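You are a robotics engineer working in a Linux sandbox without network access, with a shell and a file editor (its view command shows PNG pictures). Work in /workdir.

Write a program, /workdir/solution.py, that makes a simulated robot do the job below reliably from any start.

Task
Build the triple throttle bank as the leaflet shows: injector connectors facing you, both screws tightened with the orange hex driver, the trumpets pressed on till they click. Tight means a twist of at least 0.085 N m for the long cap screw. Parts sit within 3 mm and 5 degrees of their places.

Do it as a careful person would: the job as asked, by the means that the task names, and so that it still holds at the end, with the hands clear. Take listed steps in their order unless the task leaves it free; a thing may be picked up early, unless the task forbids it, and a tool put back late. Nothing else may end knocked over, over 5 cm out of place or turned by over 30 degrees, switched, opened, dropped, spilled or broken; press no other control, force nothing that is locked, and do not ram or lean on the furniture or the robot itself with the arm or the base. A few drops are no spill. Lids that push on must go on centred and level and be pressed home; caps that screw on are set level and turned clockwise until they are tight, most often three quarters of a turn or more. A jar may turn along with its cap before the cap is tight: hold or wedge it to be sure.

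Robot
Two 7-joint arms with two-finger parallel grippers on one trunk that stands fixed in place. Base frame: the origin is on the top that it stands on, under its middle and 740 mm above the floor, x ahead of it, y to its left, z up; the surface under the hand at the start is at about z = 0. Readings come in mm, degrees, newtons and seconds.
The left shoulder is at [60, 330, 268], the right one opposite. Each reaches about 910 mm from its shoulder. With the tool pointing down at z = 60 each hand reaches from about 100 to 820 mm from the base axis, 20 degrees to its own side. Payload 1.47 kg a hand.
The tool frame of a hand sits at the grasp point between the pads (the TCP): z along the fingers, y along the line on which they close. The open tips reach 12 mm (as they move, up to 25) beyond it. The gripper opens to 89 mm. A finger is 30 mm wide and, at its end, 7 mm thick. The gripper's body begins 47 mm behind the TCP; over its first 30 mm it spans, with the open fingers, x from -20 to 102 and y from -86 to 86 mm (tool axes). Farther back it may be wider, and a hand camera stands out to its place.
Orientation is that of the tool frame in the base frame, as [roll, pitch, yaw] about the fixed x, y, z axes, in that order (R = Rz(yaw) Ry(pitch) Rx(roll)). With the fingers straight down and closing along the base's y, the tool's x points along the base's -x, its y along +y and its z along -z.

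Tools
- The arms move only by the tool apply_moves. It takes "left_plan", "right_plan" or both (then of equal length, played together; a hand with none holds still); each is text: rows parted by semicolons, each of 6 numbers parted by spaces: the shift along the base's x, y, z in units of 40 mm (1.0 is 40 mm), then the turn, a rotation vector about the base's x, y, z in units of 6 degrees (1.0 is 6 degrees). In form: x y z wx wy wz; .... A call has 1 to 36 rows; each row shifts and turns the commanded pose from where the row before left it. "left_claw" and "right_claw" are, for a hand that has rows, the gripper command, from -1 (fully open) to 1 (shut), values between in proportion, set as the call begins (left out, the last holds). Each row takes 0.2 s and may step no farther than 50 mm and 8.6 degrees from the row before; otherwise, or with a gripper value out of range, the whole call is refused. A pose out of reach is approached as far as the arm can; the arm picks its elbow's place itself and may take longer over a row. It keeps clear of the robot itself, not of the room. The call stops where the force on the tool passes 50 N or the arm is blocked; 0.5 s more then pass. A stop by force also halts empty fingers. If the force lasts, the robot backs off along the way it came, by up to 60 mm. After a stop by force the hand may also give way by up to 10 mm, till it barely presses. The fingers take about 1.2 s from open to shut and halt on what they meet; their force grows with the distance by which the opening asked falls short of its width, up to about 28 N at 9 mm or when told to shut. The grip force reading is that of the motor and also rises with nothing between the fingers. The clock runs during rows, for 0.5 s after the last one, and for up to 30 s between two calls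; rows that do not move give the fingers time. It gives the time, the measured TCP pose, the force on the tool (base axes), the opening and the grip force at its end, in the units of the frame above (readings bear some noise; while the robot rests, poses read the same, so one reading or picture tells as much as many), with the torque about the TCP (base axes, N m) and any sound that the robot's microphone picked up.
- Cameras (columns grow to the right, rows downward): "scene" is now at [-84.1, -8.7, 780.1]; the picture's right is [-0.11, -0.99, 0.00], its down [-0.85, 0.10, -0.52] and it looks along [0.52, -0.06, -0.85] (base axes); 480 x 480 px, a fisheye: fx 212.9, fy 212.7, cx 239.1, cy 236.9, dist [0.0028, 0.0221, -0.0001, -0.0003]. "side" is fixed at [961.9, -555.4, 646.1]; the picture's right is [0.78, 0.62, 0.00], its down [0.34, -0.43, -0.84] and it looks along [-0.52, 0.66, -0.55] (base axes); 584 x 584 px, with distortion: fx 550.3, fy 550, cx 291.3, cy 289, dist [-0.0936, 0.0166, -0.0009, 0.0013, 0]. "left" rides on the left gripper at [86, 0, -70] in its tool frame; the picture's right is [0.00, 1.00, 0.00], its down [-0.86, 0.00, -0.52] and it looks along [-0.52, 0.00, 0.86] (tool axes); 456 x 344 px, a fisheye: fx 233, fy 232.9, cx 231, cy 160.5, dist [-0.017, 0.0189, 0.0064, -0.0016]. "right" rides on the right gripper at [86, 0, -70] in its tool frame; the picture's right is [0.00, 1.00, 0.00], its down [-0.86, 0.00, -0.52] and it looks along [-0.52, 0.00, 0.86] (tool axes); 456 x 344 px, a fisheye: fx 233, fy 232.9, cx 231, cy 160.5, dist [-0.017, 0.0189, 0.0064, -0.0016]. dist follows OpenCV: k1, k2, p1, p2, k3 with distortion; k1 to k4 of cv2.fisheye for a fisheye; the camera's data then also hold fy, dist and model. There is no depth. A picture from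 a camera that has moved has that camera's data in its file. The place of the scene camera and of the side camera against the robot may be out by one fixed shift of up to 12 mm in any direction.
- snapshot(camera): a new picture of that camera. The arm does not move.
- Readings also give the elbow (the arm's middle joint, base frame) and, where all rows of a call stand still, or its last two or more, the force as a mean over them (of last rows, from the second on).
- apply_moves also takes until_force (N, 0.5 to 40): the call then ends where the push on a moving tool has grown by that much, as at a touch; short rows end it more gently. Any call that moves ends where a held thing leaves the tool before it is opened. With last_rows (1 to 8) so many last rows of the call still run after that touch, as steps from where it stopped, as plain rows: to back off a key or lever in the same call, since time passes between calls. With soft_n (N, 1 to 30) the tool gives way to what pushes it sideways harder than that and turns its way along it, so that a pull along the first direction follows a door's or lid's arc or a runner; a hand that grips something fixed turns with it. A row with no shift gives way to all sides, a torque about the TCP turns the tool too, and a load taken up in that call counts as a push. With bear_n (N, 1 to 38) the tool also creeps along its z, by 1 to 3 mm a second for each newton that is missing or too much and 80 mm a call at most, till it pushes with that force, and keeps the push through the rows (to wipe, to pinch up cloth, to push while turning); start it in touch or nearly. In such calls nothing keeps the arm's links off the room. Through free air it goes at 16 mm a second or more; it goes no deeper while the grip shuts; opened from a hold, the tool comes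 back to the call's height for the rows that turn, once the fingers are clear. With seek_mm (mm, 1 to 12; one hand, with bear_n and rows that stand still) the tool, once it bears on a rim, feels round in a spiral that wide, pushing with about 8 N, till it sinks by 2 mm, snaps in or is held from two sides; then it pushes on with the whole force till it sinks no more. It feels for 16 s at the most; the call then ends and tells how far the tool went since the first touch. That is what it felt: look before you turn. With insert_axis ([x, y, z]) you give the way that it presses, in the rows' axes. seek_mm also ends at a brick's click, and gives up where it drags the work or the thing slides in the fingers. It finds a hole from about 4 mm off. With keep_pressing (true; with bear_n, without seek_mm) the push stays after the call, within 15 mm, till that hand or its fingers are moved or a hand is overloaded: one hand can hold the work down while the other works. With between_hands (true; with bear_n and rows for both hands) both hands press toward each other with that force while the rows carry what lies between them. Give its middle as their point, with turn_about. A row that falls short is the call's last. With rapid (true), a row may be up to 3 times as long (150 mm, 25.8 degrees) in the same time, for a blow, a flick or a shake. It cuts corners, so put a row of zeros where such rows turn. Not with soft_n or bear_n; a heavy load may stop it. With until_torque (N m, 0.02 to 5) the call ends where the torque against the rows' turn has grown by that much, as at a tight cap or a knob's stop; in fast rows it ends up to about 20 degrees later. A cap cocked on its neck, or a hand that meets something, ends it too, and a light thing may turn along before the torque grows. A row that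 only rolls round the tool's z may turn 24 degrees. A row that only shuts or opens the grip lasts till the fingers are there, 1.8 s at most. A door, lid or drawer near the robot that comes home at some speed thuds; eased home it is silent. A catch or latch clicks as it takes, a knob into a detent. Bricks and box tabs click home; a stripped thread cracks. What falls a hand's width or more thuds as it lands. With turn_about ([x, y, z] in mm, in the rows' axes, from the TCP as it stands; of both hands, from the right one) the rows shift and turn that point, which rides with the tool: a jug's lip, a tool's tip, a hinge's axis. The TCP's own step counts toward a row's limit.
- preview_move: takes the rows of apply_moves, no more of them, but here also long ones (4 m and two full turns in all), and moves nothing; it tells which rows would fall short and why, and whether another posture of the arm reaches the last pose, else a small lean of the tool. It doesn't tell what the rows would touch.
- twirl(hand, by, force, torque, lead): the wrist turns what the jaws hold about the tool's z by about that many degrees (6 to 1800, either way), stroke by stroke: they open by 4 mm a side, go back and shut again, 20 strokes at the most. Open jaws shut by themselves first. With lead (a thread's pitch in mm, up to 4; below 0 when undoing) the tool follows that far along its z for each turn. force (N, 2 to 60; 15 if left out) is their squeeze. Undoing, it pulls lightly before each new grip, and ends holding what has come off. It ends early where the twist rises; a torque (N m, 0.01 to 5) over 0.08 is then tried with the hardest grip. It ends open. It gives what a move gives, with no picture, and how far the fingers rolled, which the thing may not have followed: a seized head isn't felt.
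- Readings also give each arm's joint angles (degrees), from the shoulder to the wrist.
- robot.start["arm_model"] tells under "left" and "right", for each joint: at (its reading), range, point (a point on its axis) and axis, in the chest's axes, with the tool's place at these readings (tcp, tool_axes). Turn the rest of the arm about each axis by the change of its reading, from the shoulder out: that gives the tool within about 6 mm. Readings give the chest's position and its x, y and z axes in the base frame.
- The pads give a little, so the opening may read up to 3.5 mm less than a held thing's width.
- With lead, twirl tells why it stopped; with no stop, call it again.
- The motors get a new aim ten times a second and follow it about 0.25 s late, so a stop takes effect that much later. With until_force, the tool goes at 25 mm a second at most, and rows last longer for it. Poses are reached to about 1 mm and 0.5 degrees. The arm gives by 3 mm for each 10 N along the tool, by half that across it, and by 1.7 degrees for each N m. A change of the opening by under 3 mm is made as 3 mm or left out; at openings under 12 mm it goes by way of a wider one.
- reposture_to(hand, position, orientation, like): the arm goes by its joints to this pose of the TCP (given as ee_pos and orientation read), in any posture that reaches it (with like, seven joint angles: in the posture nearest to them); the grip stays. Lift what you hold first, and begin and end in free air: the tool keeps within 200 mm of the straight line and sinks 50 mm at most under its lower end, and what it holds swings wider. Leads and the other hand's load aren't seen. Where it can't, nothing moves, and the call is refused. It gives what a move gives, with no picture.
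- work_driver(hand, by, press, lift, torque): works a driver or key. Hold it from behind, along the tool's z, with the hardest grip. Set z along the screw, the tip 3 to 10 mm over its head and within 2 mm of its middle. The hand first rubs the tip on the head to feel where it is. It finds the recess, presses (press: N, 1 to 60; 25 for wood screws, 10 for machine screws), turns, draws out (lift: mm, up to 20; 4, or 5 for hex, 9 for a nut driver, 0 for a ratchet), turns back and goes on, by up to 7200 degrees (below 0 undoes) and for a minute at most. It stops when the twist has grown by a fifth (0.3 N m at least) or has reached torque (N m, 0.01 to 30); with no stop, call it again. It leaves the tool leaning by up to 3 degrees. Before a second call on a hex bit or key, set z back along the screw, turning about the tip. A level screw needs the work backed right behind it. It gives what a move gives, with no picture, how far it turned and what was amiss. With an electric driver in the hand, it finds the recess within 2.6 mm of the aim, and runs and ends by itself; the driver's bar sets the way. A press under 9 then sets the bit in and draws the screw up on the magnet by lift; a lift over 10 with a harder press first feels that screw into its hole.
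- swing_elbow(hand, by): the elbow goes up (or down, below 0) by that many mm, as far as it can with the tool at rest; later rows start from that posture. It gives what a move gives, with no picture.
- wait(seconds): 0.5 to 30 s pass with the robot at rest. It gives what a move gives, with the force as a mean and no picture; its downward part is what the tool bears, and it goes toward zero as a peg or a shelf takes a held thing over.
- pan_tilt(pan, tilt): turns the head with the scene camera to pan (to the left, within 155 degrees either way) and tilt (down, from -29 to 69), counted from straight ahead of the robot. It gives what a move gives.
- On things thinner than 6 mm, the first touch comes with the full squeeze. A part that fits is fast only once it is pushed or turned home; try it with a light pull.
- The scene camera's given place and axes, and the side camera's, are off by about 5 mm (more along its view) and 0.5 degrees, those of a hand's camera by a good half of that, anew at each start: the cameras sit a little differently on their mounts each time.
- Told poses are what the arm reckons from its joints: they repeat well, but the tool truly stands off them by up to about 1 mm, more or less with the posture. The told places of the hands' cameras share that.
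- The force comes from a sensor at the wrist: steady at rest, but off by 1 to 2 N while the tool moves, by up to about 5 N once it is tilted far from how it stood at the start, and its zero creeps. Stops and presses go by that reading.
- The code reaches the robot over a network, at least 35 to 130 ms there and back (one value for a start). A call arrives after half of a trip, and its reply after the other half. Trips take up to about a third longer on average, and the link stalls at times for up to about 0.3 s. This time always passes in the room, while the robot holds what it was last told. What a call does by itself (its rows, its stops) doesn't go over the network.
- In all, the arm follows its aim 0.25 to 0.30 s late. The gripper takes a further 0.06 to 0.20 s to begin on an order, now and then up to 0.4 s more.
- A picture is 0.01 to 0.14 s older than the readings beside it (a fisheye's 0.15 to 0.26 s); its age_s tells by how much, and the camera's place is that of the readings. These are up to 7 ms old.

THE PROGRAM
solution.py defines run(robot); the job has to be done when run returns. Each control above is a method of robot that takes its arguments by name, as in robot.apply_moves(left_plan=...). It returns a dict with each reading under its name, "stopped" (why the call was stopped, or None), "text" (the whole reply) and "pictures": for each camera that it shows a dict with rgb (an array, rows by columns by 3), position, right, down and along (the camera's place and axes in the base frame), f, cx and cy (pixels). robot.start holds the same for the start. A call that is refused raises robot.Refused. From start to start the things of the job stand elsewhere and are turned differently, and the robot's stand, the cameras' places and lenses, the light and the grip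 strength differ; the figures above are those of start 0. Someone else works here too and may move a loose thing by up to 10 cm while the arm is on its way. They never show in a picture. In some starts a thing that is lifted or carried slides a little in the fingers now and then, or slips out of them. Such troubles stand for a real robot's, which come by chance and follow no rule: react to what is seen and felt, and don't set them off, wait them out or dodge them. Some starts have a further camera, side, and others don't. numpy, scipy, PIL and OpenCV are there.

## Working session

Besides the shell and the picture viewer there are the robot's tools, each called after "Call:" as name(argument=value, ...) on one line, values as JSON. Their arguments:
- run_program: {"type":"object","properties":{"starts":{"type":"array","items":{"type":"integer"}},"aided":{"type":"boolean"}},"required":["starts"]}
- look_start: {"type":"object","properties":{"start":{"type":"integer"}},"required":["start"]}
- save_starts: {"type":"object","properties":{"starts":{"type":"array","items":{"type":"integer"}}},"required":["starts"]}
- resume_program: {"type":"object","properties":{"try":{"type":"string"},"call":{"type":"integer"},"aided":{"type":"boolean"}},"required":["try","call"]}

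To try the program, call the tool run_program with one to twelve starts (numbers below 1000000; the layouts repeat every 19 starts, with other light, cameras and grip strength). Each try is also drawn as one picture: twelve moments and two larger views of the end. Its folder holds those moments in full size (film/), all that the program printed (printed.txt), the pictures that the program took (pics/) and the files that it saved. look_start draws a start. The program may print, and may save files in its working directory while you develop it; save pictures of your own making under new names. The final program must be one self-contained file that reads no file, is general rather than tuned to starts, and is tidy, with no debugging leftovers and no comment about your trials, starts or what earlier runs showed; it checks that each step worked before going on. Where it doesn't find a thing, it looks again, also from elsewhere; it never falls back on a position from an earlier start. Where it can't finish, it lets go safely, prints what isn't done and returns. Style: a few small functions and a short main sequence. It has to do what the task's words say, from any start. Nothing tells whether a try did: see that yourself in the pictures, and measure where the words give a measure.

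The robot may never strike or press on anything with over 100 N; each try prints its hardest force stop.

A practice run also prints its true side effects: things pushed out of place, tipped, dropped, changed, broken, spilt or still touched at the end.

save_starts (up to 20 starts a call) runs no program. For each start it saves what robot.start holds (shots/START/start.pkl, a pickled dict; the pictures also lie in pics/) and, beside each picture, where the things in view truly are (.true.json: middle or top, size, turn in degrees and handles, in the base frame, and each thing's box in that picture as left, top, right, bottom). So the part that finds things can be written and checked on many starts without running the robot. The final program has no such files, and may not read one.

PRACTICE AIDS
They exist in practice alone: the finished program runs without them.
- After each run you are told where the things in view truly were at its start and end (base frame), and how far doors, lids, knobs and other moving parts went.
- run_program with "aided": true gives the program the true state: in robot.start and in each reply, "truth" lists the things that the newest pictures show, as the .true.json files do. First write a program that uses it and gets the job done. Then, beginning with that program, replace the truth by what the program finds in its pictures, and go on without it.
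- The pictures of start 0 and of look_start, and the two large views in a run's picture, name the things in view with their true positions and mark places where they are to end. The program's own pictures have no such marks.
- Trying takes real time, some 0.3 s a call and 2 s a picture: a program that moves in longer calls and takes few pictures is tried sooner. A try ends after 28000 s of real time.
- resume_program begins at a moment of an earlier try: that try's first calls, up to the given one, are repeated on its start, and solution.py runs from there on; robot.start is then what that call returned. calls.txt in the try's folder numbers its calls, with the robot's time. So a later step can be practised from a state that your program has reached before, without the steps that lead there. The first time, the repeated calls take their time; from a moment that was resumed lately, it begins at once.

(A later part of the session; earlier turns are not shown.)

```bash
cd /workdir && cat src/c_vision.py src/d_search.py
```

```text
# ---------------------------------------------------------------- pictures

class View:
    """A hand camera's picture, white-balanced on the bench top."""

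    def __init__(self, picture, arm):
        self.arm, self.tool = arm, arm.tool
        self.focal = np.array([picture["f"], picture["fy"]])
        self.centre = np.array([picture["cx"], picture["cy"]])
        self.bend = np.r_[picture["dist"][::-1], 1]
        self.told = pose(*picture["position"])
        axes = np.array([picture[k] for k in ("right", "down", "along")], float).T
        self.told[:3, :3] = Rotation.from_matrix(axes).as_matrix()
        rgb = cv2.GaussianBlur(picture["rgb"].astype(np.float32), (0, 0), 0.7)
        r, g, b = np.moveaxis(rgb, 2, 0)
        bench = (b > 1.3 * r) & (g > 1.15 * r) & (b < 1.55 * g) & (g > 25)
        self.rgb = rgb * np.float32(BENCH_RGB / np.median(rgb[bench], 0)) if bench.any() else rgb
        level = np.log(self.rgb + 6)
        self.tint = level[..., ::2] - level[..., 1:2]
        rows, columns = np.indices(r.shape)
        lens = np.hypot(columns - self.centre[0], rows - self.centre[1]) < 1.05 * self.focal[0]
        hand = self.draw([block(*b) for b in finger_boxes(arm.width)], self.tool)
        self.clear = cv2.erode(np.uint8(lens & ~hand & (rows < 0.85 * len(r))), np.ones((5, 5)),
                               borderValue=0) > 0

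    @property
    def eye(self):
        return self.told @ self.arm.lens_fix

    def project(self, points):
        p = apply(inv(self.eye), points)
        r = np.hypot(p[..., 0], p[..., 1]) + 1e-9
        angle = np.arctan2(r, p[..., 2])
        scale = angle * np.polyval(self.bend, np.minimum(angle, 1.3) ** 2) / r
        return p[..., :2] * scale[..., None] * self.focal + self.centre

    def on_level(self, pixel, z):
        """Where the ray through a pixel meets the height z."""
        d = (pixel - self.centre) / self.focal
        angle = r = norm(d) + 1e-9
        for _ in range(6):
            angle = r / np.polyval(self.bend, angle ** 2)
        ray = self.eye[:3, :3] @ np.r_[np.sin(angle) * d / r, np.cos(angle)]
        return place(self.eye) + ray * (z - self.eye[2, 3]) / min(ray[2], -1e-3)

    def mask(self, colour):
        low, high = COLOURS[colour][1:]
        return (cv2.inRange(self.tint, low, high) > 0) & self.clear

    def channel(self, colour):
        return self.rgb @ np.float32(COLOURS[colour][0])

    def draw(self, solids, T):
        canvas = np.zeros(self.rgb.shape[:2], np.uint8)
        for solid in solids:
            corners = np.int32(self.project(apply(T, solid)) * 8)
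            cv2.fillConvexPoly(canvas, cv2.convexHull(corners), 1, shift=3)
        return canvas > 0

    def without(self, parts):
        """The view with those parts masked out."""
        view = copy(self)
        for part in parts:
            view.clear = view.clear & ~self.draw(part.kind.pieces, part.pose)
        return view

    def outline(self, solids, T, front=()):
        """The border of what shows of convex solids behind others, as pairs of points in their frame."""
        edges = []
        for solid, shows in [(s, True) for s in solids] + [(s, False) for s in front]:
            corners = np.float32(self.project(apply(T, solid)))
            order = cv2.convexHull(corners, clockwise=shows, returnPoints=False)[:, 0]
            for i, j in zip(order, np.roll(order, -1)):
                run = np.linspace(solid[i], solid[j], 2 + int(norm(corners[i] - corners[j]) / 3))
                edges += zip(run, run[1:])
        edges, shown = np.array(edges), self.draw(solids, T) & ~self.draw(front, T)
        pixel, outward = self.edge_pixels(apply(T, edges))
        return edges[sample(shown, pixel - 2 * outward) > 0.5 + sample(shown, pixel + 2.5 * outward)]

    def edge_pixels(self, edges):
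        """Each edge's middle in the picture and the way to its darker side."""
        along = self.project(edges[:, 1]) - self.project(edges[:, 0])
        along /= norm(along, axis=1, keepdims=True) + 1e-9
        return self.project(edges.mean(1)), along[:, ::-1] * [-1, 1]


def sample(image, pixels):
    pixels = np.float32(pixels)
    flat = pixels.ndim == 2
    values = cv2.remap(np.float32(image), pixels[None] if flat else pixels, None, cv2.INTER_LINEAR)
    return values[0] if flat else values


def nearest_edges(image, pixel, outward, reach):
    """How far outward the picture falls most steeply, and how steeply."""
    steps = np.arange(-reach - 1, reach + 1.01, 0.5)
    profile = sample(image, pixel[:, None] + steps[:, None] * outward[:, None])
    slope, steps = profile[:, :-2] - profile[:, 2:], steps[2:-2]
    before, here, after = slope[:, :-2], slope[:, 1:-1], slope[:, 2:]
    peaks = np.where((here >= before) & (here > after), np.maximum(here, 0), 0)
    best = np.arange(len(pixel)), (peaks * np.exp(-0.5 * (steps / reach) ** 2)).argmax(1)
    fine = 0.25 * (before - after)[best] / np.minimum((before - 2 * here + after)[best], -1e-6)
    return steps[best[1]] + np.clip(fine, -0.5, 0.5), peaks[best]


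def fit(views, edges_of, colour, T, freedom, axes=None, reach=6, lens=0):
    """Moves the pose T till its edges lie on those in the pictures.

    freedom is the spread allowed in each shift and turn about axes; with lens, the camera's
    mount is fitted too. Returns the pose and the share of edges that were found.
    """
    axes = pose(*place(T)) if axes is None else axes
    spread = np.r_[freedom, np.multiply(lens, [4, 4, 4, 1, 1, 1]), 0.3] + 1e-5
    images, total = [view.channel(colour) for view in views], np.zeros(13)
    for reach in np.round(2 * np.geomspace(reach, 2, 7)) / 2:
        rows = []
        for view, image in zip(views, images):
            edges = apply(T, edges_of(view, T))
            if len(edges) == 0:
                continue
            pixel, outward = view.edge_pixels(edges)
            points = edges.mean(1)
            pull = np.stack([((view.project(points + e) - pixel) * outward).sum(1) * 10
                             for e in 0.1 * np.eye(3)], 1)
            own, camera = (np.c_[pull @ F[:3, :3],
                                 np.radians(np.cross(points - place(F), pull) @ F[:3, :3])]
                           for F in (axes, view.eye))
            offset, strength = nearest_edges(image, pixel, outward, reach)
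            table = np.c_[own, -camera, np.ones(len(own)), offset - total[12], strength]
            rows += list(table[sample(view.clear, pixel) > 0.9])
        if len(rows) < 8:
            return T, 0.0
        rows = np.array(rows)
        J, offset, strength = rows[:, :13], rows[:, 13], rows[:, 14]
        strength = np.clip(strength / max(2, 0.6 * np.percentile(strength, 75)), 0, 1)
        weight = 3 * strength / (1 + (offset / (0.4 * reach)) ** 2) ** 2
        step = np.linalg.solve(J.T @ (J * weight[:, None]) + np.diag(spread ** -2),
                               J.T @ (weight * offset) - total / spread ** 2)
        total += step
        T = axes @ pose(*step[:6]) @ inv(axes) @ T
        if lens:
            views[0].arm.lens_fix = views[0].arm.lens_fix @ pose(*step[6:12])
    return T, np.mean((strength > 0.4) & (abs(offset) < 1.2))


def overlap(a, b):
    return np.count_nonzero(a & b) / max(1, np.count_nonzero(a | b))


def centroid(mask):
    m = cv2.moments(np.uint8(mask), True)
    return np.array([m["m10"], m["m01"]]) / max(1, m["m00"])


def blobs(view, colour):
    """The patches of a colour, with their holes filled."""
    mask = cv2.morphologyEx(np.uint8(view.mask(colour)), cv2.MORPH_CLOSE, np.ones((3, 3)))
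    for contour in cv2.findContours(mask, cv2.RETR_EXTERNAL, cv2.CHAIN_APPROX_SIMPLE)[0]:
        if cv2.contourArea(contour) > 25:
            yield cv2.drawContours(np.zeros_like(mask), [contour], 0, 1, -1) > 0


def recognise(view, kind, blob):
    """How well a part at rest covers a patch, and in which pose it does so best."""
    def scored(T):
        return overlap(blob, view.draw(kind.solids, T) & view.clear), T

    found, middle, pixel = [(0, None)], np.vstack(kind.solids).mean(0), centroid(blob)
    for T in kind.rests:
        z = apply(T, middle)[2]
        seen = view.on_level(pixel, z)
        T = pose(*(seen - apply(T, middle))) @ T
        drawn = view.draw(kind.solids, T)
        if 0.4 < np.count_nonzero(blob) / max(1, np.count_nonzero(drawn)) < 1.8:
            found.append(scored(pose(*(seen - view.on_level(centroid(drawn), z))) @ T))
    best = highest(found)
    for step in (8, 8, 4, 4, 2, 2, 1) if best[0] > 0.4 else ():
        for x, y, turn in step * np.eye(3)[:3 - kind.round]:
            best = highest([best, scored(best[1] @ pose(x, y, rz=turn / 2)),
                            scored(best[1] @ pose(-x, -y, rz=-turn / 2))])
    return best


def fit_part(views, part, freedom=None, **options):
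    """A part moved onto its edges in the pictures; its score is the share of them found."""
    kind = part.kind
    freedom = (4, 4, 0, 0, 0, 0 if kind.round else 8) if freedom is None else freedom
    return Part(kind, *fit(views, kind.sure_edges, kind.colour, part.pose, freedom, **options))


# ---------------------------------------------------------------- finding things on the bench

CELL = 2.0
GRID = np.stack(np.meshgrid(np.arange(100, 700, CELL), np.arange(-660, 660, CELL), indexing="ij"), -1)


def flatten(view, image, z):
    """A picture laid out on the grid at the height z."""
    return sample(image * view.clear, view.project(np.dstack([GRID, np.full(GRID.shape[:2], z)])))


def best_pose(layers, headings):
    """The place and heading at which the spots of all layers score highest."""
    best = (-np.inf, None)
    for a in headings:
        score = sum(np.roll(image, -np.rint(apply(pose(rz=a), [*spot, 0])[:2] / CELL).astype(int), (0, 1))
                    for image, spots in layers for spot in spots)
        at = np.unravel_index(score.argmax(), score.shape)
        best = max(best, (score[at], pose(*GRID[at], rz=a)), key=lambda b: b[0])
    return best


def ring_response(flat, rings):
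    """How strongly the grid shows rings of (radius, weight) round each cell."""
    distance = CELL * np.hypot(*np.mgrid[-14:15, -14:15])
    bands = [(abs(distance - r) < 1.6, weight) for r, weight in rings]
    return cv2.filter2D(flat, -1, sum(weight * band / band.sum() for band, weight in bands))


def fit_body(views, T, freedom=(9, 9, 0, 0, 0, 3), **options):
    return fit(views, lambda view, T: BODY_EDGES, "grey", T, freedom, **options)


def find_body(views):
    """The throttle body, known by the bright rims of its bores, seats and posts."""
    found = []
    for view in views:
        grey, layers = view.channel("grey") * view.mask("grey"), []
        for z, r, spots in ((83.5, 18.6, BORES), (49, 14, SEATS), (66, 9.5, POSTS)):
            response = ring_response(flatten(view, grey, z), ((r, 1), (r - 6, -0.5), (r + 6, -0.5)))
            layers.append((np.minimum(cv2.dilate(response, np.ones((2, 2))), 40), spots))
        score, T = best_pose(layers, range(0, 360, 3))
        found.append((score, *fit_body([view], T, reach=3)))
    score, T, share = max(found, key=lambda f: f[0] * f[2])
    return T if share > 0.45 else None


def find_leaflet(views, bare):
    """The leaflet, known by its white front edge and the bare bench round it."""
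    white = sum(flatten(view, view.mask("grey") & (view.channel("grey") > 110), 0) for view in views)
    inside = np.float32(np.minimum(white, 1) - 2 * bare)
    front, side = np.linspace(-204, 204, 14), np.linspace(-20, 90, 4)
    layers = [(inside, [(91, y) for y in front] + list(product(side, (-205, 205)))),
              (np.float32(bare), [(101, y) for y in front] + list(product(side, (-215, 215))))]
    layers = [(cv2.blur(image, (4, 4)), spots) for image, spots in layers]
    rough = heading(best_pose(layers, range(-60, 61, 4))[1])
    score, T = best_pose(layers, rough + np.arange(-3, 3.1))
    return T if score > 22 else None


def on_bench(view, blob):
    """Whether a patch is wholly in view and borders on the bare bench."""
    near = (cv2.dilate(np.uint8(blob), np.ones((13, 13))) > 0) & ~blob
    return view.clear[near].mean() > 0.9 and view.mask("bench")[near].mean() > 0.2


def find_screws(views, spots):
    """The screws among the spots: from every side a head shows a dark recess in a bright ring."""
    def shade(view, r):
        return sample(view.channel("grey"), view.project(spots[:, None] + circle(r, 0, n=8))).mean(1) + 9

    contrast, screws = np.min([np.log(shade(view, 4) / shade(view, 1.2)) for view in views], 0), []
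    while contrast.max() > 0.25:
        head = spots[contrast.argmax()]
        contrast[norm(spots - head, axis=1) < 12] = 0
        screws.append(fit_part(views, Part(SCREW, pose(*head) @ pose(z=-SCREW.height)), (1, 1, 0, 0, 0, 0), reach=3))
    return [screw for screw in screws if screw.score > 0.4]
```

```bash
cd /workdir && cat src/e_arm.py src/f_cell.py
```

```text
# ---------------------------------------------------------------- the arms

CAMERA_MOUNT = np.array([86.2, 0, -70])
ELBOW_LIMIT = -88  # a sign hangs behind the robot


def down(x, y, z, yaw=0, lean=0):
    """A tool pose with the fingers down; with lean they point away from the camera's side."""
    return pose(x, y, z, rz=yaw) @ pose(rx=180) @ pose(ry=-lean)


def raised(T, by):
    return pose(z=by) @ T


def gap_to_boxes(points, boxes):
    low, high = np.transpose(boxes, (2, 0, 1))[:, :, None]
    beyond = np.maximum(low - points, points - high)
    return (norm(np.maximum(beyond, 0), axis=2) + np.minimum(beyond.max(2), 0)).min(initial=99)


def gap_to_rod(points, a, b, radius):
    along = np.clip((points - a) @ (b - a) / ((b - a) @ (b - a)), 0, 1)
    return norm(points - a - along[:, None] * (b - a), axis=1).min(initial=999) - radius


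class Arm:
    def __init__(self, cell, name):
        self.cell, self.name, self.side = cell, name, 1 if name == "left" else -1
        model, chest = cell.reply["arm_model"][name], pose(*cell.reply["chest position"])
        chest[:3, :3] = np.transpose(cell.reply["chest axes"])
        self.angles0, self.tool0 = np.array(model["at"]), chest @ pose(*model["tcp"])
        self.tool0[:3, :3] = chest[:3, :3] @ np.transpose(model["tool_axes"])
        self.points0 = apply(chest, model["point"])
        self.axes0 = model["axis"] @ chest[:3, :3].T / norm(model["axis"], axis=1, keepdims=True)
        self.lens_fix, self.offsets = np.eye(4), []
        self.body = self.held = self.taken_from = None

    def read(self, what):
        return np.array(self.cell.reply[f"{self.name}_{what}"], float)

    @property
    def width(self):
        return float(self.read("width"))

    @property
    def tool(self):
        """The tool's pose, in the frame of the camera's readings."""
        T = pose(*(self.read("ee_pos") - np.mean(self.offsets or [0], 0)))
        T[:3, :3] = Rotation.from_euler("xyz", self.read("orientation"), degrees=True).as_matrix()
        return T

    @property
    def load(self):
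        """The box round the held part, in tool axes."""
        if self.held is None:
            return []
        points = apply(self.held.pose, self.held.kind.corners)
        return [np.c_[points.min(0), points.max(0)]]

    @property
    def carried(self):
        """The held part, in the base frame."""
        return self.held._replace(pose=self.tool @ self.held.pose)

    def azimuth(self, T):
        x, y, _ = place(T) - self.points0[1]
        return np.degrees(np.arctan2(y, x))

    def joints(self, angles):
        """The tool's pose and each joint's point and axis."""
        T, points, axes = np.eye(4), [], []
        for point, axis, angle in zip(self.points0, self.axes0, angles - self.angles0):
            points.append(apply(T, point))
            axes.append(T[:3, :3] @ axis)
            turn = pose(0, 0, 0, *axis * angle)
            turn[:3, 3] = point - apply(turn, point)
            T = T @ turn
        return T @ self.tool0, np.array(points), np.array(axes)

    def solve(self, tool, first):
        """The joint angles for a tool pose with the first joint given, if there are any."""
        inward = -self.side * self.azimuth(tool)
        q = np.array([first, 0, inward - first, 125, 0, 55, inward + self.side * heading(tool)])
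        for _ in range(25):
            T, points, axes = self.joints(q)
            error = np.r_[(place(tool) - place(T)) / 5, turn_between(T, tool)]
            if abs(error).max() < 0.03:
                q = wrap(q)
                return q if (abs(q) < (120, 65, 110, 172, 90, 140, 162)).all() else None
            J = np.c_[np.radians(np.cross(axes, place(T) - points)) / 5, axes][1:].T
            step = np.linalg.solve(J.T @ J + 1e-3 * np.eye(6), J.T @ error)
            q[1:] += step * min(1, 25 / abs(step).max())
        return None

    def hand_room(self, tool, width=None):
        """The gap to the things on the bench, of the hand as it is or of the bare hand at an opening."""
        points = apply(inv(tool), self.cell.obstacles)
        points = points[norm(points, axis=1) < 220]
        return gap_to_boxes(points, hand_boxes(width) if width else hand_boxes(self.width) + self.load)

    def link_room(self, angles):
        """The gap between the arm's links and the tall things round it."""
        tool, p, a = self.joints(angles)
        housing = p[1] - 78 * self.side * a[1]
        rods = [(p[1], housing, 52), (housing, housing + 0.4 * (p[2] - housing), 52),
                (p[1], p[2], 52), (p[3], p[4], 56), (p[4] - 45 * a[5], p[4] + 45 * a[5], 48),
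                (p[4], apply(tool, (0, 0, -240)), 48), (*apply(tool, [(0, 0, -150), (0, 0, -260)]), 46)]
        tall = self.cell.obstacles[self.cell.obstacles[:, 2] > 110]
        behind = p[3, 0] - 60 * abs(a[3, 0]) - ELBOW_LIMIT
        return min(behind, *(gap_to_rod(tall, *rod) for rod in rods))

    def posture(self, tool):
        """The usual joint angles for a tool pose, or others that leave the links more room."""
        least = 55 if self.held and self.held.kind is DRIVER else 30  # driving swings the shoulder inward
        usual, best = max(least, -0.6 * self.side * self.azimuth(tool)), (0, None)
        for first in usual + np.array([0, 15, -15, 30, -30, 50, -50]):
            q = self.solve(tool, first)
            if q is not None:
                best = max(best, (self.link_room(q), q), key=lambda b: b[0])
            if best[0] > 15:
                break
        return best[1]

    def way_room(self, way):
        """The least gap on a way by the joints, its two ends apart."""
        stops = np.vstack([np.linspace(a, b, 3 + int(abs(b - a).max() / 3))
                           for a, b in zip(way, way[1:])])
        tools = [self.joints(q)[0] for q in stops]
        low = 55 + max([box[2][1] for box in self.load], default=25)
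        gaps = [min(self.hand_room(T), self.link_room(q) + 5, T[2, 3] - low) for T, q in zip(tools, stops)]
        for end in (0, -1):
            gaps[:] = [max(g, 20) if g > min(gaps[end], 8) - 1 and norm(place(T) - place(tools[end])) < 40
                       else g for g, T in zip(gaps, tools)]
        return min(gaps)

    def routes(self, goal):
        yield [goal]
        for z in (150, 200, 260, 340):
            start, end = ([raised(T, z - T[2, 3])] * int(z > T[2, 3] + 10) for T in (self.tool, goal))
            yield start + end + [goal]
            yield start + [down(420, 330 * self.side, z)] + end + [goal]

    def travel(self, goal):
        """Goes to a pose by the first route that is well clear of everything."""
        best = (2, None, None)
        for route in self.routes(goal):
            way = [self.read("joint angles"), *map(self.posture, route)]
            if all(q is not None for q in way):
                best = max(best, (self.way_room(way), route, way[1:]), key=lambda b: b[0])
            if best[0] > 17:
                break
        if best[1] is None:
            raise Trouble(f"the {self.name} hand has no free way to {place(goal).round()}")
        for T, q in zip(*best[1:]):
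            angles = Rotation.from_matrix(T[:3, :3]).as_euler("xyz", degrees=True)
            if self.cell.call("reposture_to", hand=self.name, position=place(T).tolist(),
                              orientation=angles.tolist(), like=q.tolist()):
                raise Trouble(self.cell.reply["stopped"])

    def move(self, goal, step=30, **options):
        """Goes straight to a pose; tells why it stopped, if it did."""
        shift, turn = place(goal) - place(self.tool), turn_between(self.tool, goal)
        turn[abs(turn) < 0.3] = 0
        rows = min(36, 1 + int(max(norm(shift) / step, norm(turn) / 8)))
        row = " ".join(f"{v:.5f}" for v in np.r_[shift / 40, turn / 6] / rows)
        return self.cell.call("apply_moves", **{f"{self.name}_plan": ";".join([row] * rows)}, **options)

    def settle(self, goal):
        """Goes gently to a pose and makes up for what it falls short by."""
        for share in (1, 0.7, 0.5, 0.4, 0.4):
            error = place(goal) - place(self.tool)
            if norm(error * (1, 1, 0.3)) < 0.45 and norm(turn_between(self.tool, goal)) < 0.6:
                return
            if self.move(pose(*(share - 1) * error) @ goal, 5, until_force=8):
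                raise Trouble(f"the {self.name} hand met something")

    def lower(self, by, force, step=2):
        """Goes down till it pushes with that force; tells whether it did."""
        return bool(self.move(raised(self.tool, -by), step, until_force=force))

    def rise(self, by, step=15):
        self.move(raised(self.tool, by), step)

    def grip(self, width):
        claw = float(np.clip(1 - width / 44.5, -1, 1))
        self.cell.call("apply_moves", **{f"{self.name}_plan": "0 0 0 0 0 0", f"{self.name}_claw": claw})

    def look(self):
        self.cell.call("wait", seconds=0.5)
        picture = self.cell.robot.snapshot(camera=self.name)["pictures"][self.name]
        self.offsets.append(self.read("ee_pos") + self.tool[:3, :3] @ CAMERA_MOUNT - picture["position"])
        return View(picture, self)

    def view_pose(self, point, yaw, distance, lean=0):
        """The tool pose from which the camera sees a point from nearly above."""
        T = down(0, 0, 0, yaw, lean)
        return pose(*(point - apply(T, CAMERA_MOUNT + distance * np.array([-0.3, 0, 0.95])))) @ T

    def park(self):
        goal = down(420, 470 * self.side, 320)
        if norm(place(goal) - place(self.tool)) > 10:
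            self.travel(goal)


# ---------------------------------------------------------------- what is known of the bench

Fixture = namedtuple("Fixture", "pose size")
LOOSE = (RAIL, TRUMPET, DRIVER, INJECTOR, SEAL, SPACER)
SURVEY = [(400, 420), (560, 420), (560, 100), (400, 100)]
SECOND_SURVEY = [(480, 260), (480, -60), (580, -60), (480, 560), (320, 380)]
SCREW_BLOCK = 105  # the length of the block that the screws stand in


def sheet(xs, ys, z, spacing=8):
    return block(*(np.linspace(a, b, 2 + int((b - a) / spacing)) for a, b in (xs, ys)), [z])


BODY_TOP = np.vstack([sheet((-85, 47), (-150, 150), 12), sheet((-74, -26), (-134, 134), 84)]
                     + [circle(16.6, 49, *at) for at in SEATS] + [circle(11.6, 66, *at) for at in POSTS]
                     + [sheet((-26, x), (y - 4, y + 4), 58) for x, y in POSTS])
WHEEL = [block((-75, -25), (-130, -108), (25, 75))]
LEAFLET_FACE = np.vstack([sheet((-96, 96), (-214, 214), 4, 12),
                          apply(pose(99, ry=60), sheet((-306, 0), (-216, 216), 0, 9))])


def within(T, points, half_x, half_y):
    local = apply(inv(T), points)
    return (abs(local[..., 0]) < half_x) & (abs(local[..., 1]) < half_y)


class Cell:
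    """The robot and its picture of the bench."""

    def __init__(self, robot):
        self.robot, self.reply = robot, robot.start
        self.arms = [Arm(self, "right"), Arm(self, "left")]
        self.body = self.leaflet = None
        self.parts, self.built, self.fixtures, self.tried = [], [], [], []
        self.bare = np.zeros(GRID.shape[:2], bool)
        self.update_obstacles()

    def call(self, control, **arguments):
        try:
            self.reply = getattr(self.robot, control)(**arguments)
        except self.robot.Refused as refusal:
            raise Trouble(str(refusal)) from None
        return self.reply["stopped"]

    def arm_for(self, T):
        """The arm on the side of a pose, with the other one out of its way."""
        arm, other = self.arms[::-1] if T[1, 3] > 0 else self.arms
        other.park()
        return arm

    def update_obstacles(self, without=None):
        clouds = [apply(p.pose, p.kind.corners) for p in self.parts + self.built if p is not without]
        clouds += [apply(f.pose, sheet(*np.outer(f.size, (-0.5, 0.5)), 32)) for f in self.fixtures]
        clouds += [apply(T, cloud) for T, cloud in ((self.body, BODY_TOP), (self.leaflet, LEAFLET_FACE))
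                   if T is not None]
        self.obstacles = np.vstack(clouds + [np.empty((0, 3))])

    def forget(self, part):
        self.parts = [p for p in self.parts if p is not part]
        self.update_obstacles()

    def renew(self, old, new):
        self.parts.append(new)
        self.forget(old)
        return new

    def add(self, part):
        self.built.append(part)
        self.update_obstacles()

    def find(self, kind):
        """The loose part of a kind that was seen best; it is searched for if none is known."""
        for _ in self.searches(kind):
            found = [(p.score, p) for p in self.parts if p.kind is kind]
            if found:
                return highest(found)[1]
        raise Trouble(f"no {kind.name} was found")

    def searches(self, kind):
        """Looks for a kind of part from one place after another."""
        yield
        if kind is SCREW:
            for fixture in sorted(self.fixtures, key=lambda f: abs(max(f.size) - SCREW_BLOCK)):
                yield self.scan_for_screws(fixture)
        for x, y in SURVEY + SECOND_SURVEY:
            for arm in self.arms:
                yield self.note(self.sweep(self.arm_for(pose(y=arm.side)), [(x, y)])[0])

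    def scan_for_screws(self, fixture):
        arm, views = self.arm_for(fixture.pose), []
        arm.grip(89)
        for yaw in (-60, 0, 60):
            try:
                arm.travel(down(*place(fixture.pose)[:2], 120, yaw))
                views.append(arm.look())
            except Trouble:
                continue
        if len(views) > 1:
            spots = sheet(*np.outer(fixture.size, (-0.5, 0.5)), SCREW.height + 4, 0.8)
            self.parts += find_screws(views, apply(fixture.pose, spots))
            self.update_obstacles()

    def free_spot(self, arm):
        """The place in easy reach that lies farthest from everything."""
        spots = block(range(400, 590, 15), arm.side * np.arange(120, 560, 15), [0])
        return highest((norm(self.obstacles[:, :2] - s[:2], axis=1).min(), s) for s in spots)[1]

    def taken(self, points, margin):
        """Which points lie under the body or the leaflet."""
        return (within(self.body @ pose(-19), points, 66 + margin, 150 + margin)
                | within(self.leaflet, points, 96 + margin, 210 + margin))

    def note(self, view):
        """Brings the list of loose parts up to date with a picture."""
        bench = view.mask("bench")
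        drawn = [view.draw(p.kind.solids, p.pose) for p in self.parts]
        self.parts = [p for p, d in zip(self.parts, drawn) if d.sum() < 30 or bench[d].mean() < 0.75]
        for kind in LOOSE:
            mounted = view.draw(WHEEL * (kind is SPACER), self.body)
            for part in self.built:
                mounted |= view.draw(part.kind.solids * (part.kind.colour == kind.colour), part.pose)
            for blob in blobs(view, kind.colour):
                if mounted[blob].mean() > 0.3 or not on_bench(view, blob):
                    continue
                score, T = recognise(view, kind, blob)
                if score < 0.55 or self.taken(place(T), -3) or (abs(place(T))[:2] > (680, 640)).any():
                    continue
                rivals = [p for p in self.parts if p.kind.colour == kind.colour and
                          norm((apply(p.pose, p.kind.corners) - place(T))[:, :2], axis=1).min() < 18
                          or p.kind is kind and norm(place(p.pose) - place(T)) < 30]
                score -= norm(place(view.eye) - place(T)) / 1000
                if all(p.kind is kind and p.score < score or kind is RAIL is not p.kind for p in rivals):
                    self.parts = [p for p in self.parts if not any(p is r for r in rivals)]
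                    self.parts.append(Part(kind, T, score))
        self.update_obstacles()

    def find_fixtures(self):
        """Whatever else stands on the bench, as boxes."""
        points = np.dstack([GRID, np.zeros(GRID.shape[:2])])
        covered = np.uint8(~self.bare & ~self.taken(points, 8))
        for part in self.parts:
            if part.kind is not DRIVER:
                cells = (apply(part.pose, part.kind.corners)[:, :2] - GRID[0, 0]) / CELL
                cv2.fillConvexPoly(covered, cv2.convexHull(np.int32(cells[:, ::-1])), 0)
        covered = cv2.morphologyEx(covered, cv2.MORPH_OPEN, np.ones((9, 9)))
        self.fixtures = []
        for contour in cv2.findContours(covered, cv2.RETR_EXTERNAL, cv2.CHAIN_APPROX_SIMPLE)[0]:
            middle, size, angle = cv2.minAreaRect(np.float32(GRID[0, 0] + CELL * contour[:, 0, ::-1]))
            if 25 < min(size) and max(size) < 250 and 250 < middle[0] < 640:
                self.fixtures.append(Fixture(pose(*middle, rz=angle), np.array(size)))
        self.update_obstacles()

    def sweep(self, arm, spots):
        views = []
        for x, y in spots:
            arm.travel(down(x, y * arm.side, 300))
            views.append(arm.look())
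        return views

    def map_bench(self, views):
        self.bare = np.max([flatten(view, view.mask("bench"), 0) for view in views], 0) > 0.5
        self.leaflet = find_leaflet(views, self.bare)
        self.update_obstacles()

    def calibrate(self, arm, body):
        """Fits the camera's mount, and the body as this arm sees it, from several sides."""
        views = []
        for y, yaw, distance in ((-90, 0, 125), (0, -70, 170), (0, 0, 210), (0, 70, 170), (90, 0, 125)):
            arm.travel(arm.view_pose(apply(body, (-15, y, 70)), yaw, distance))
            views.append(arm.look())
        for reach in (8, 3):
            body, share = fit_body(views, body, reach=reach, lens=1)
        if share < 0.6:
            raise Trouble("the throttle body is not seen clearly")
        arm.body = self.body = body

    def survey(self):
        """Each hand looks over its side of the bench and is calibrated on the body."""
        views = []
        self.arms[1].park()
        for arm in self.arms:
            own = self.sweep(arm, SURVEY)
            body = find_body(own)
            if body is None:
                own += self.sweep(arm, SECOND_SURVEY[:3])
                body = find_body(own)
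            if body is None:
                raise Trouble("the throttle body was not found")
            views += own
            self.body = body
            self.map_bench(views)
            self.calibrate(arm, body)
            arm.park()
        self.map_bench(views)
        if self.leaflet is None:
            raise Trouble("the leaflet was not found, so the arms cannot keep clear of it")
        for view in views:
            self.note(view)
        self.find_fixtures()
```

```bash
cd /workdir && cat src/g_handling.py src/h_steps.py
```

```text
# ---------------------------------------------------------------- taking and setting down

CLEAR_HEIGHT = 85  # finger tips at this height pass over all loose parts but the driver
TAKE_GAP, RELEASE_GAP = 12, 9  # how much wider than a part the fingers open
PECKS = [(0, 0)] + [p[:2] for r, n in ((0.8, 6), (1.6, 10), (2.5, 14)) for p in circle(r, 0, n=n)]


def roomiest(arm, options, width):
    """Of (cost, tool pose) options, one that the arm reaches with room round the hand."""
    rooms = [min(arm.hand_room(T, width), 10) for _, T in options]
    for room, (cost, T) in sorted(zip(rooms, options), key=lambda o: o[1][0] - o[0]):
        if room > 1 and all(arm.posture(raised(T, z)) is not None for z in (0, 80)):
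            return T
    return None


def grasp(arm, part, yaws, leans):
    """The best tool pose for taking a part, in the part's frame; one that has failed comes last."""
    grip, options = part.kind.grip, []
    for yaw, lean, shift in product(yaws, leans, grip.shifts):
        T = down(0, 0, 0, heading(part.pose) + yaw, lean)
        pad = (shift + 8 * np.sign(lean), 0, reach_of_tips(grip.width))
        T = pose(*(apply(part.pose, (0, 0, grip.tips)) - apply(T, pad))) @ T
        failed = any(norm(place(T) - place(old)) < 20 and norm(turn_between(T, old)) < 25
                     for old in arm.cell.tried)
        awkward = abs(wrap(heading(T) - arm.azimuth(T))) / 40 + abs(wrap(yaw)) / 60
        if abs(pad[0]) < 10 or part.kind is RAIL:
            options.append((awkward + abs(lean) / 4 + abs(shift) ** 0.5 + 20 * failed, T))
    arm.cell.update_obstacles(without=part)
    tool = roomiest(arm, options, grip.width + TAKE_GAP)
    arm.cell.update_obstacles()
    return None if tool is None else inv(part.pose) @ tool


def plan_grasp(arm, part):
    """A grasp for a part, and whether the part can be mounted from it."""
    hold = grasp(arm, part, part.kind.grip.yaws, [0])
    if hold is not None:
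        return hold, True
    yaws = part.kind.grip.yaws if part.kind in (RAIL, DRIVER) else ANY_YAW
    hold = grasp(arm, part, yaws, [0, 10, 20, 30, -15])
    if hold is None:
        raise Trouble(f"the {part.kind.name} at {place(part.pose)[:2].round()} cannot be reached")
    return hold, False


def above(part, hold, by):
    """The tool pose of a grasp, raised till the finger tips are that far over the part."""
    return raised(part.pose @ hold, part.kind.height - part.kind.grip.tips + by)


def sight(arm, part):
    """Looks for a part where it was last seen; gives it as it is now, or None."""
    hold, _ = plan_grasp(arm, part)
    poses = [above(part, hold, z) for z in (130, 100, 70)]
    arm.travel(next((T for T in poses if arm.posture(T) is not None), poses[-1]))
    view = arm.look()
    if part.kind is SCREW:
        return part
    arm.cell.forget(part)
    arm.cell.note(view)
    near = [p for p in arm.cell.parts if p.kind is part.kind and norm(place(p.pose) - place(part.pose)) < 40]
    return arm.cell.renew(near[0], fit_part([view], near[0])) if near else None


def close_in(arm, part, hold):
    """Brings the open hand over a part, looking as it comes; gives the part, or None if it is gone."""
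    arm.grip(part.kind.grip.width + TAKE_GAP)
    for go, by in ((arm.travel, max(30, CLEAR_HEIGHT - part.kind.height)), (arm.settle, 10)):
        go(above(part, hold, by))
        view = arm.look()
        seen = fit_part([view], part, reach=5)
        if seen.score < 0.4:
            arm.cell.forget(part)
            arm.cell.note(view)
            return None
        part = arm.cell.renew(part, seen)
    return part


def take(arm, part, hold):
    """Grips a part, notes how it sits in the hand and lifts it."""
    grip = part.kind.grip
    arm.cell.tried.append(part.pose @ hold)
    arm.settle(above(part, hold, 10))
    arm.settle(part.pose @ hold)
    arm.grip(grip.squeeze)
    if abs(arm.width - grip.width) > 3:
        arm.grip(grip.width + TAKE_GAP)
        raise Trouble(f"the {part.kind.name} was missed")
    arm.cell.tried.pop()
    arm.cell.forget(part)
    arm.taken_from = fit_part([arm.look()], part, reach=4).pose
    arm.held = Part(part.kind, inv(arm.tool) @ arm.taken_from)
    arm.rise(10, 4)
    arm.rise(70)


def check_hold(arm):
    """Looks whether the held part is still there, and allows for any sliding; gives the picture."""
    view, (kind, T, _) = arm.look(), arm.carried
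    shows = view.mask(kind.colour)[view.draw(kind.solids, T)].mean()
    if arm.width < kind.grip.width - 3 or kind is SEAL and shows < 0.2:
        arm.held = None
        raise Trouble(f"the {kind.name} slipped out of the fingers")
    pads = view.tool @ pose(*apply(arm.held.pose, (0, 0, kind.grip.tips + 6)))
    seen, share = fit([view], kind.edges, kind.colour, T, (0.3, 0.3, 6, 0, 6 * kind.tall, 0), pads, 12)
    if share > 0.5 and norm(place(seen) - place(T)) > 2.2:
        arm.held = Part(kind, inv(view.tool) @ seen)
    return view


def feel_in(arm, tool, depth, spare, force=6):
    """Lowers the held part into a hole, trying round about, till it is within spare of the tool pose."""
    hover = depth + 4
    for shift in PECKS:
        arm.settle(raised(pose(*shift) @ tool, hover))
        arm.lower(hover + 2, force, 1.5)
        short = arm.tool[2, 3] - tool[2, 3]
        if short < spare:
            return
        hover = max(depth, short) + 3
        arm.rise(hover - short, 5)
    raise Trouble(f"the {arm.held.kind.name} does not go in")


def let_go(arm, lift):
    """Opens the hand and lifts it clear; gives the part as it was left."""
    part = arm.carried
    arm.grip(part.kind.grip.width + RELEASE_GAP)
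    arm.held = None
    arm.rise(lift, 10)
    return part


def standing_place(arm):
    """A pose for the held part on a free spot of the bench, from where it is easy to take."""
    spot = arm.cell.free_spot(arm)
    options = [(abs(yaw) / 20, pose(*spot, rz=yaw) @ inv(arm.held.pose)) for yaw in ANY_YAW]
    tool = roomiest(arm, [(cost + abs(heading(T)) / 30, T) for cost, T in options], arm.width + TAKE_GAP)
    if tool is None:
        raise Trouble(f"there is no room to set the {arm.held.kind.name} down")
    return tool @ arm.held.pose


def put_back(arm):
    """Stands the held part in the holder that it came from, or else on the bench."""
    sunk = arm.held.kind.sunk
    goal = arm.taken_from if sunk else standing_place(arm)
    arm.travel(raised(goal @ inv(arm.held.pose), 80))
    check_hold(arm)
    tool = goal @ inv(arm.held.pose)
    if sunk:
        feel_in(arm, tool, sunk, 5)
    elif not arm.move(raised(tool, 12), 5, until_force=5):
        arm.lower(17, 4, 1)
    arm.cell.parts.append(let_go(arm, CLEAR_HEIGHT)._replace(pose=goal))
    arm.cell.update_obstacles()


def fetch(cell, kind):
    """Gets a part of a kind into a hand, held so that it can be mounted; gives the arm."""
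    for _ in range(8):
        part = cell.find(kind)
        arm = cell.arm_for(part.pose)
        if part := sight(arm, part):
            hold, final = plan_grasp(arm, part)
            if part := close_in(arm, part, hold):
                take(arm, part, hold)
                if final:
                    return arm
                put_back(arm)
    raise Trouble(f"no {kind.name} could be picked up")


# ---------------------------------------------------------------- the leaflet's steps

TWIST = 0.17  # N m, twice what the screws need


def body_seen(arm, view):
    """The body's pose as the arm sees it in its present posture."""
    view = view.without(arm.cell.built + ([arm.carried] if arm.held else []))
    body, share = fit_body([view], arm.body, (1.5, 1.5, 0, 0, 0, 0.3), reach=4)
    return body if share > 0.3 else arm.body


def offer(arm, home, depth):
    """Holds the part over its place on the body; gives the tool pose that would bring it home."""
    kind = arm.held.kind
    yaws = [0] if kind in (INJECTOR, RAIL) else ANY_YAW
    tools = [arm.body @ home @ pose(rz=yaw) @ inv(arm.held.pose) for yaw in yaws]
    tool = roomiest(arm, [(abs(heading(T)) / 30, T) for T in tools], kind.grip.width + RELEASE_GAP)
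    if tool is None:
        raise Trouble(f"there is no room to mount the {kind.name}")
    goal = inv(arm.body) @ tool @ arm.held.pose
    arm.travel(raised(tool, depth + 40))
    arm.move(raised(tool, depth + 18), 5, until_force=8)
    view = check_hold(arm)
    return body_seen(arm, view) @ goal @ inv(arm.held.pose)


def press(arm, top, force):
    """Presses with the finger tips on a part whose top is at a height; gives their height then."""
    reach = reach_of_tips(arm.width)
    arm.lower(arm.tool[2, 3] - reach - top + force / 2 + 6, force, 1.2)
    return arm.tool[2, 3] - reach


def confirm(arm, kind, home):
    """Looks whether a part sits in its place, and notes it as built."""
    part = Part(kind, arm.body @ home)
    seen = fit_part([arm.look()], part, (0.7, 0.7, 3, 0, 0, 0 if kind.round else 5), reach=5)
    if seen.score < 0.3:
        raise Trouble(f"the {kind.name} is not in its place")
    arm.cell.add(part)


def fit_loosely(cell, kind, home, depth):
    """Mounts a part that sinks into its place by itself."""
    arm = fetch(cell, kind)
    feel_in(arm, offer(arm, home, depth), depth, min(5, 0.4 * depth))
    let_go(arm, 40)
    confirm(arm, kind, home)


def fit_seal(cell, at):
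    arm, home = fetch(cell, SEAL), pose(*at, 45)
    feel_in(arm, offer(arm, home, 4), 4, 9, 4)
    let_go(arm, 14)
    arm.grip(0)
    for force in (20, 26, 32):
        top = press(arm, 57, force)
        arm.rise(10)
        if top < 56.4:
            break
    arm.rise(30)
    if top > 58.5:
        raise Trouble("the seal does not go home")
    confirm(arm, SEAL, home)


def fit_injector(cell, at):
    fit_loosely(cell, INJECTOR, pose(*at, 35), 22)


def fit_spacer(cell, at):
    fit_loosely(cell, SPACER, pose(*at, 60), 6)


def fit_rail(cell, at):
    fit_loosely(cell, RAIL, pose(*at, 90), 13)


def fit_screw(cell, at):
    fit_loosely(cell, SCREW, pose(*at, 56.5), 38.5)


def drive(arm):
    """Works the driver till it stops; tells whether its tip is then where a screwed-down head has it."""
    for _ in range(8):
        stopped = arm.cell.call("work_driver", hand=arm.name, by=3600, press=10, lift=5, torque=TWIST - 0.03)
        tip = place(arm.carried.pose)
        if stopped:
            return 93 < tip[2] < 100
        upright = down(0, 0, 0, heading(arm.tool))
        arm.move(pose(*(tip - place(upright @ arm.held.pose))) @ upright)
    return False


def twist(arm):
    """Turns the driver on by small steps till the wrist feels the wanted twist; gives the twist."""
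    arm.rise(-2)
    for _ in range(8):
        arm.move(arm.tool @ pose(rz=3))
        felt = arm.read("wrist_torque")[2]
        if felt > TWIST:
            break
    arm.move(arm.tool @ pose(rz=-2))
    return felt


def tighten(cell, at):
    arm = next((a for a in cell.arms if a.held), None) or fetch(cell, DRIVER)
    tool = offer(arm, pose(*at, 107.5), 0)
    if slant(arm.held.pose) > 2.5:
        raise Trouble("the driver has slid askew in the fingers")
    arm.settle(raised(tool, 4))
    tight = drive(arm) and twist(arm) > TWIST
    arm.rise(15, 3)
    arm.rise(35)
    if not tight:
        raise Trouble("the screw is not tight")


def return_driver(cell, _):
    for arm in cell.arms:
        if arm.held:
            put_back(arm)


def face_connector(cell, at):
    """Looks which way an injector's connector points, and sets it straight between the fingers."""
    arm, home = cell.arm_for(pose(y=1)), pose(*at, 35)
    pinch = home @ down(29, 0, 38 + reach_of_tips(13.5))
    arm.grip(26)
    arm.travel(raised(arm.body @ pinch, 60))
    for _ in range(4):
        view = arm.look()
        body = body_seen(arm, view)
        view = view.without([p for p in cell.built if p.kind is RAIL])
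        seen = fit_part([view], Part(INJECTOR, body @ home), (0.7, 0.7, 0.3, 0, 0, 9), reach=5)
        if seen.score > 0.4 and abs(heading(inv(body) @ seen.pose)) < 2:
            return
        arm.settle(raised(body @ pinch, 25))
        arm.settle(body @ pinch)
        arm.grip(10)
        arm.grip(26)
        arm.rise(60)
    raise Trouble("the connector does not face the front")


def fit_trumpet(cell, at):
    arm, home = fetch(cell, TRUMPET), pose(*at, 75)
    feel_in(arm, offer(arm, home, 8.5), 8.5, 3.5)
    arm.lower(14, 22, 1)
    clicked = "snap" in str(cell.reply.get("heard"))
    let_go(arm, 30)
    for force in (24, 30, 36, 40):
        if clicked:
            break
        arm.grip(44)
        press(arm, 122, force)
        clicked = "snap" in str(cell.reply.get("heard"))
        arm.rise(12)
    if not clicked:
        raise Trouble("the trumpet did not click")
    confirm(arm, TRUMPET, home)


# ---------------------------------------------------------------- the job

STEPS = [(lambda cell, _: cell.survey(), [None], "looking over the bench"),
         (fit_seal, SEATS, "the seals"),
         (fit_injector, SEATS, "the injectors"),
         (fit_spacer, POSTS, "the spacers"),
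         (fit_rail, [(0, 0)], "the rail"),
         (fit_screw, POSTS, "putting the screws in"),
         (tighten, POSTS, "tightening the screws"),
         (return_driver, [None], "putting the driver back"),
         (face_connector, SEATS, "setting the connectors straight"),
         (fit_trumpet, BORES, "the trumpets")]


def recover(cell, _=None):
    """Lifts the hands clear and puts back what they hold."""
    for arm in cell.arms:
        if arm.tool[2, 3] < 260:
            arm.rise(60, 10)
        if arm.held:
            put_back(arm)


def withdraw(cell, _):
    recover(cell)
    for arm in cell.arms:
        arm.park()


def persist(cell, step, at, tries=6):
    """Does a step, starting it afresh after any trouble; tells whether it worked."""
    for attempt in range(tries):
        try:
            if attempt:
                recover(cell)
            step(cell, at)
            return True
        except Trouble as trouble:
            print(f"Trouble: {trouble}.")
    return False


def run(robot):
    cell = Cell(robot)
    for done, (step, places, _) in enumerate(STEPS):
        if not all(persist(cell, step, at) for at in places):
            print("Not done:", ", ".join(words for *_, words in STEPS[done:]))
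            break
    persist(cell, withdraw, None)
```

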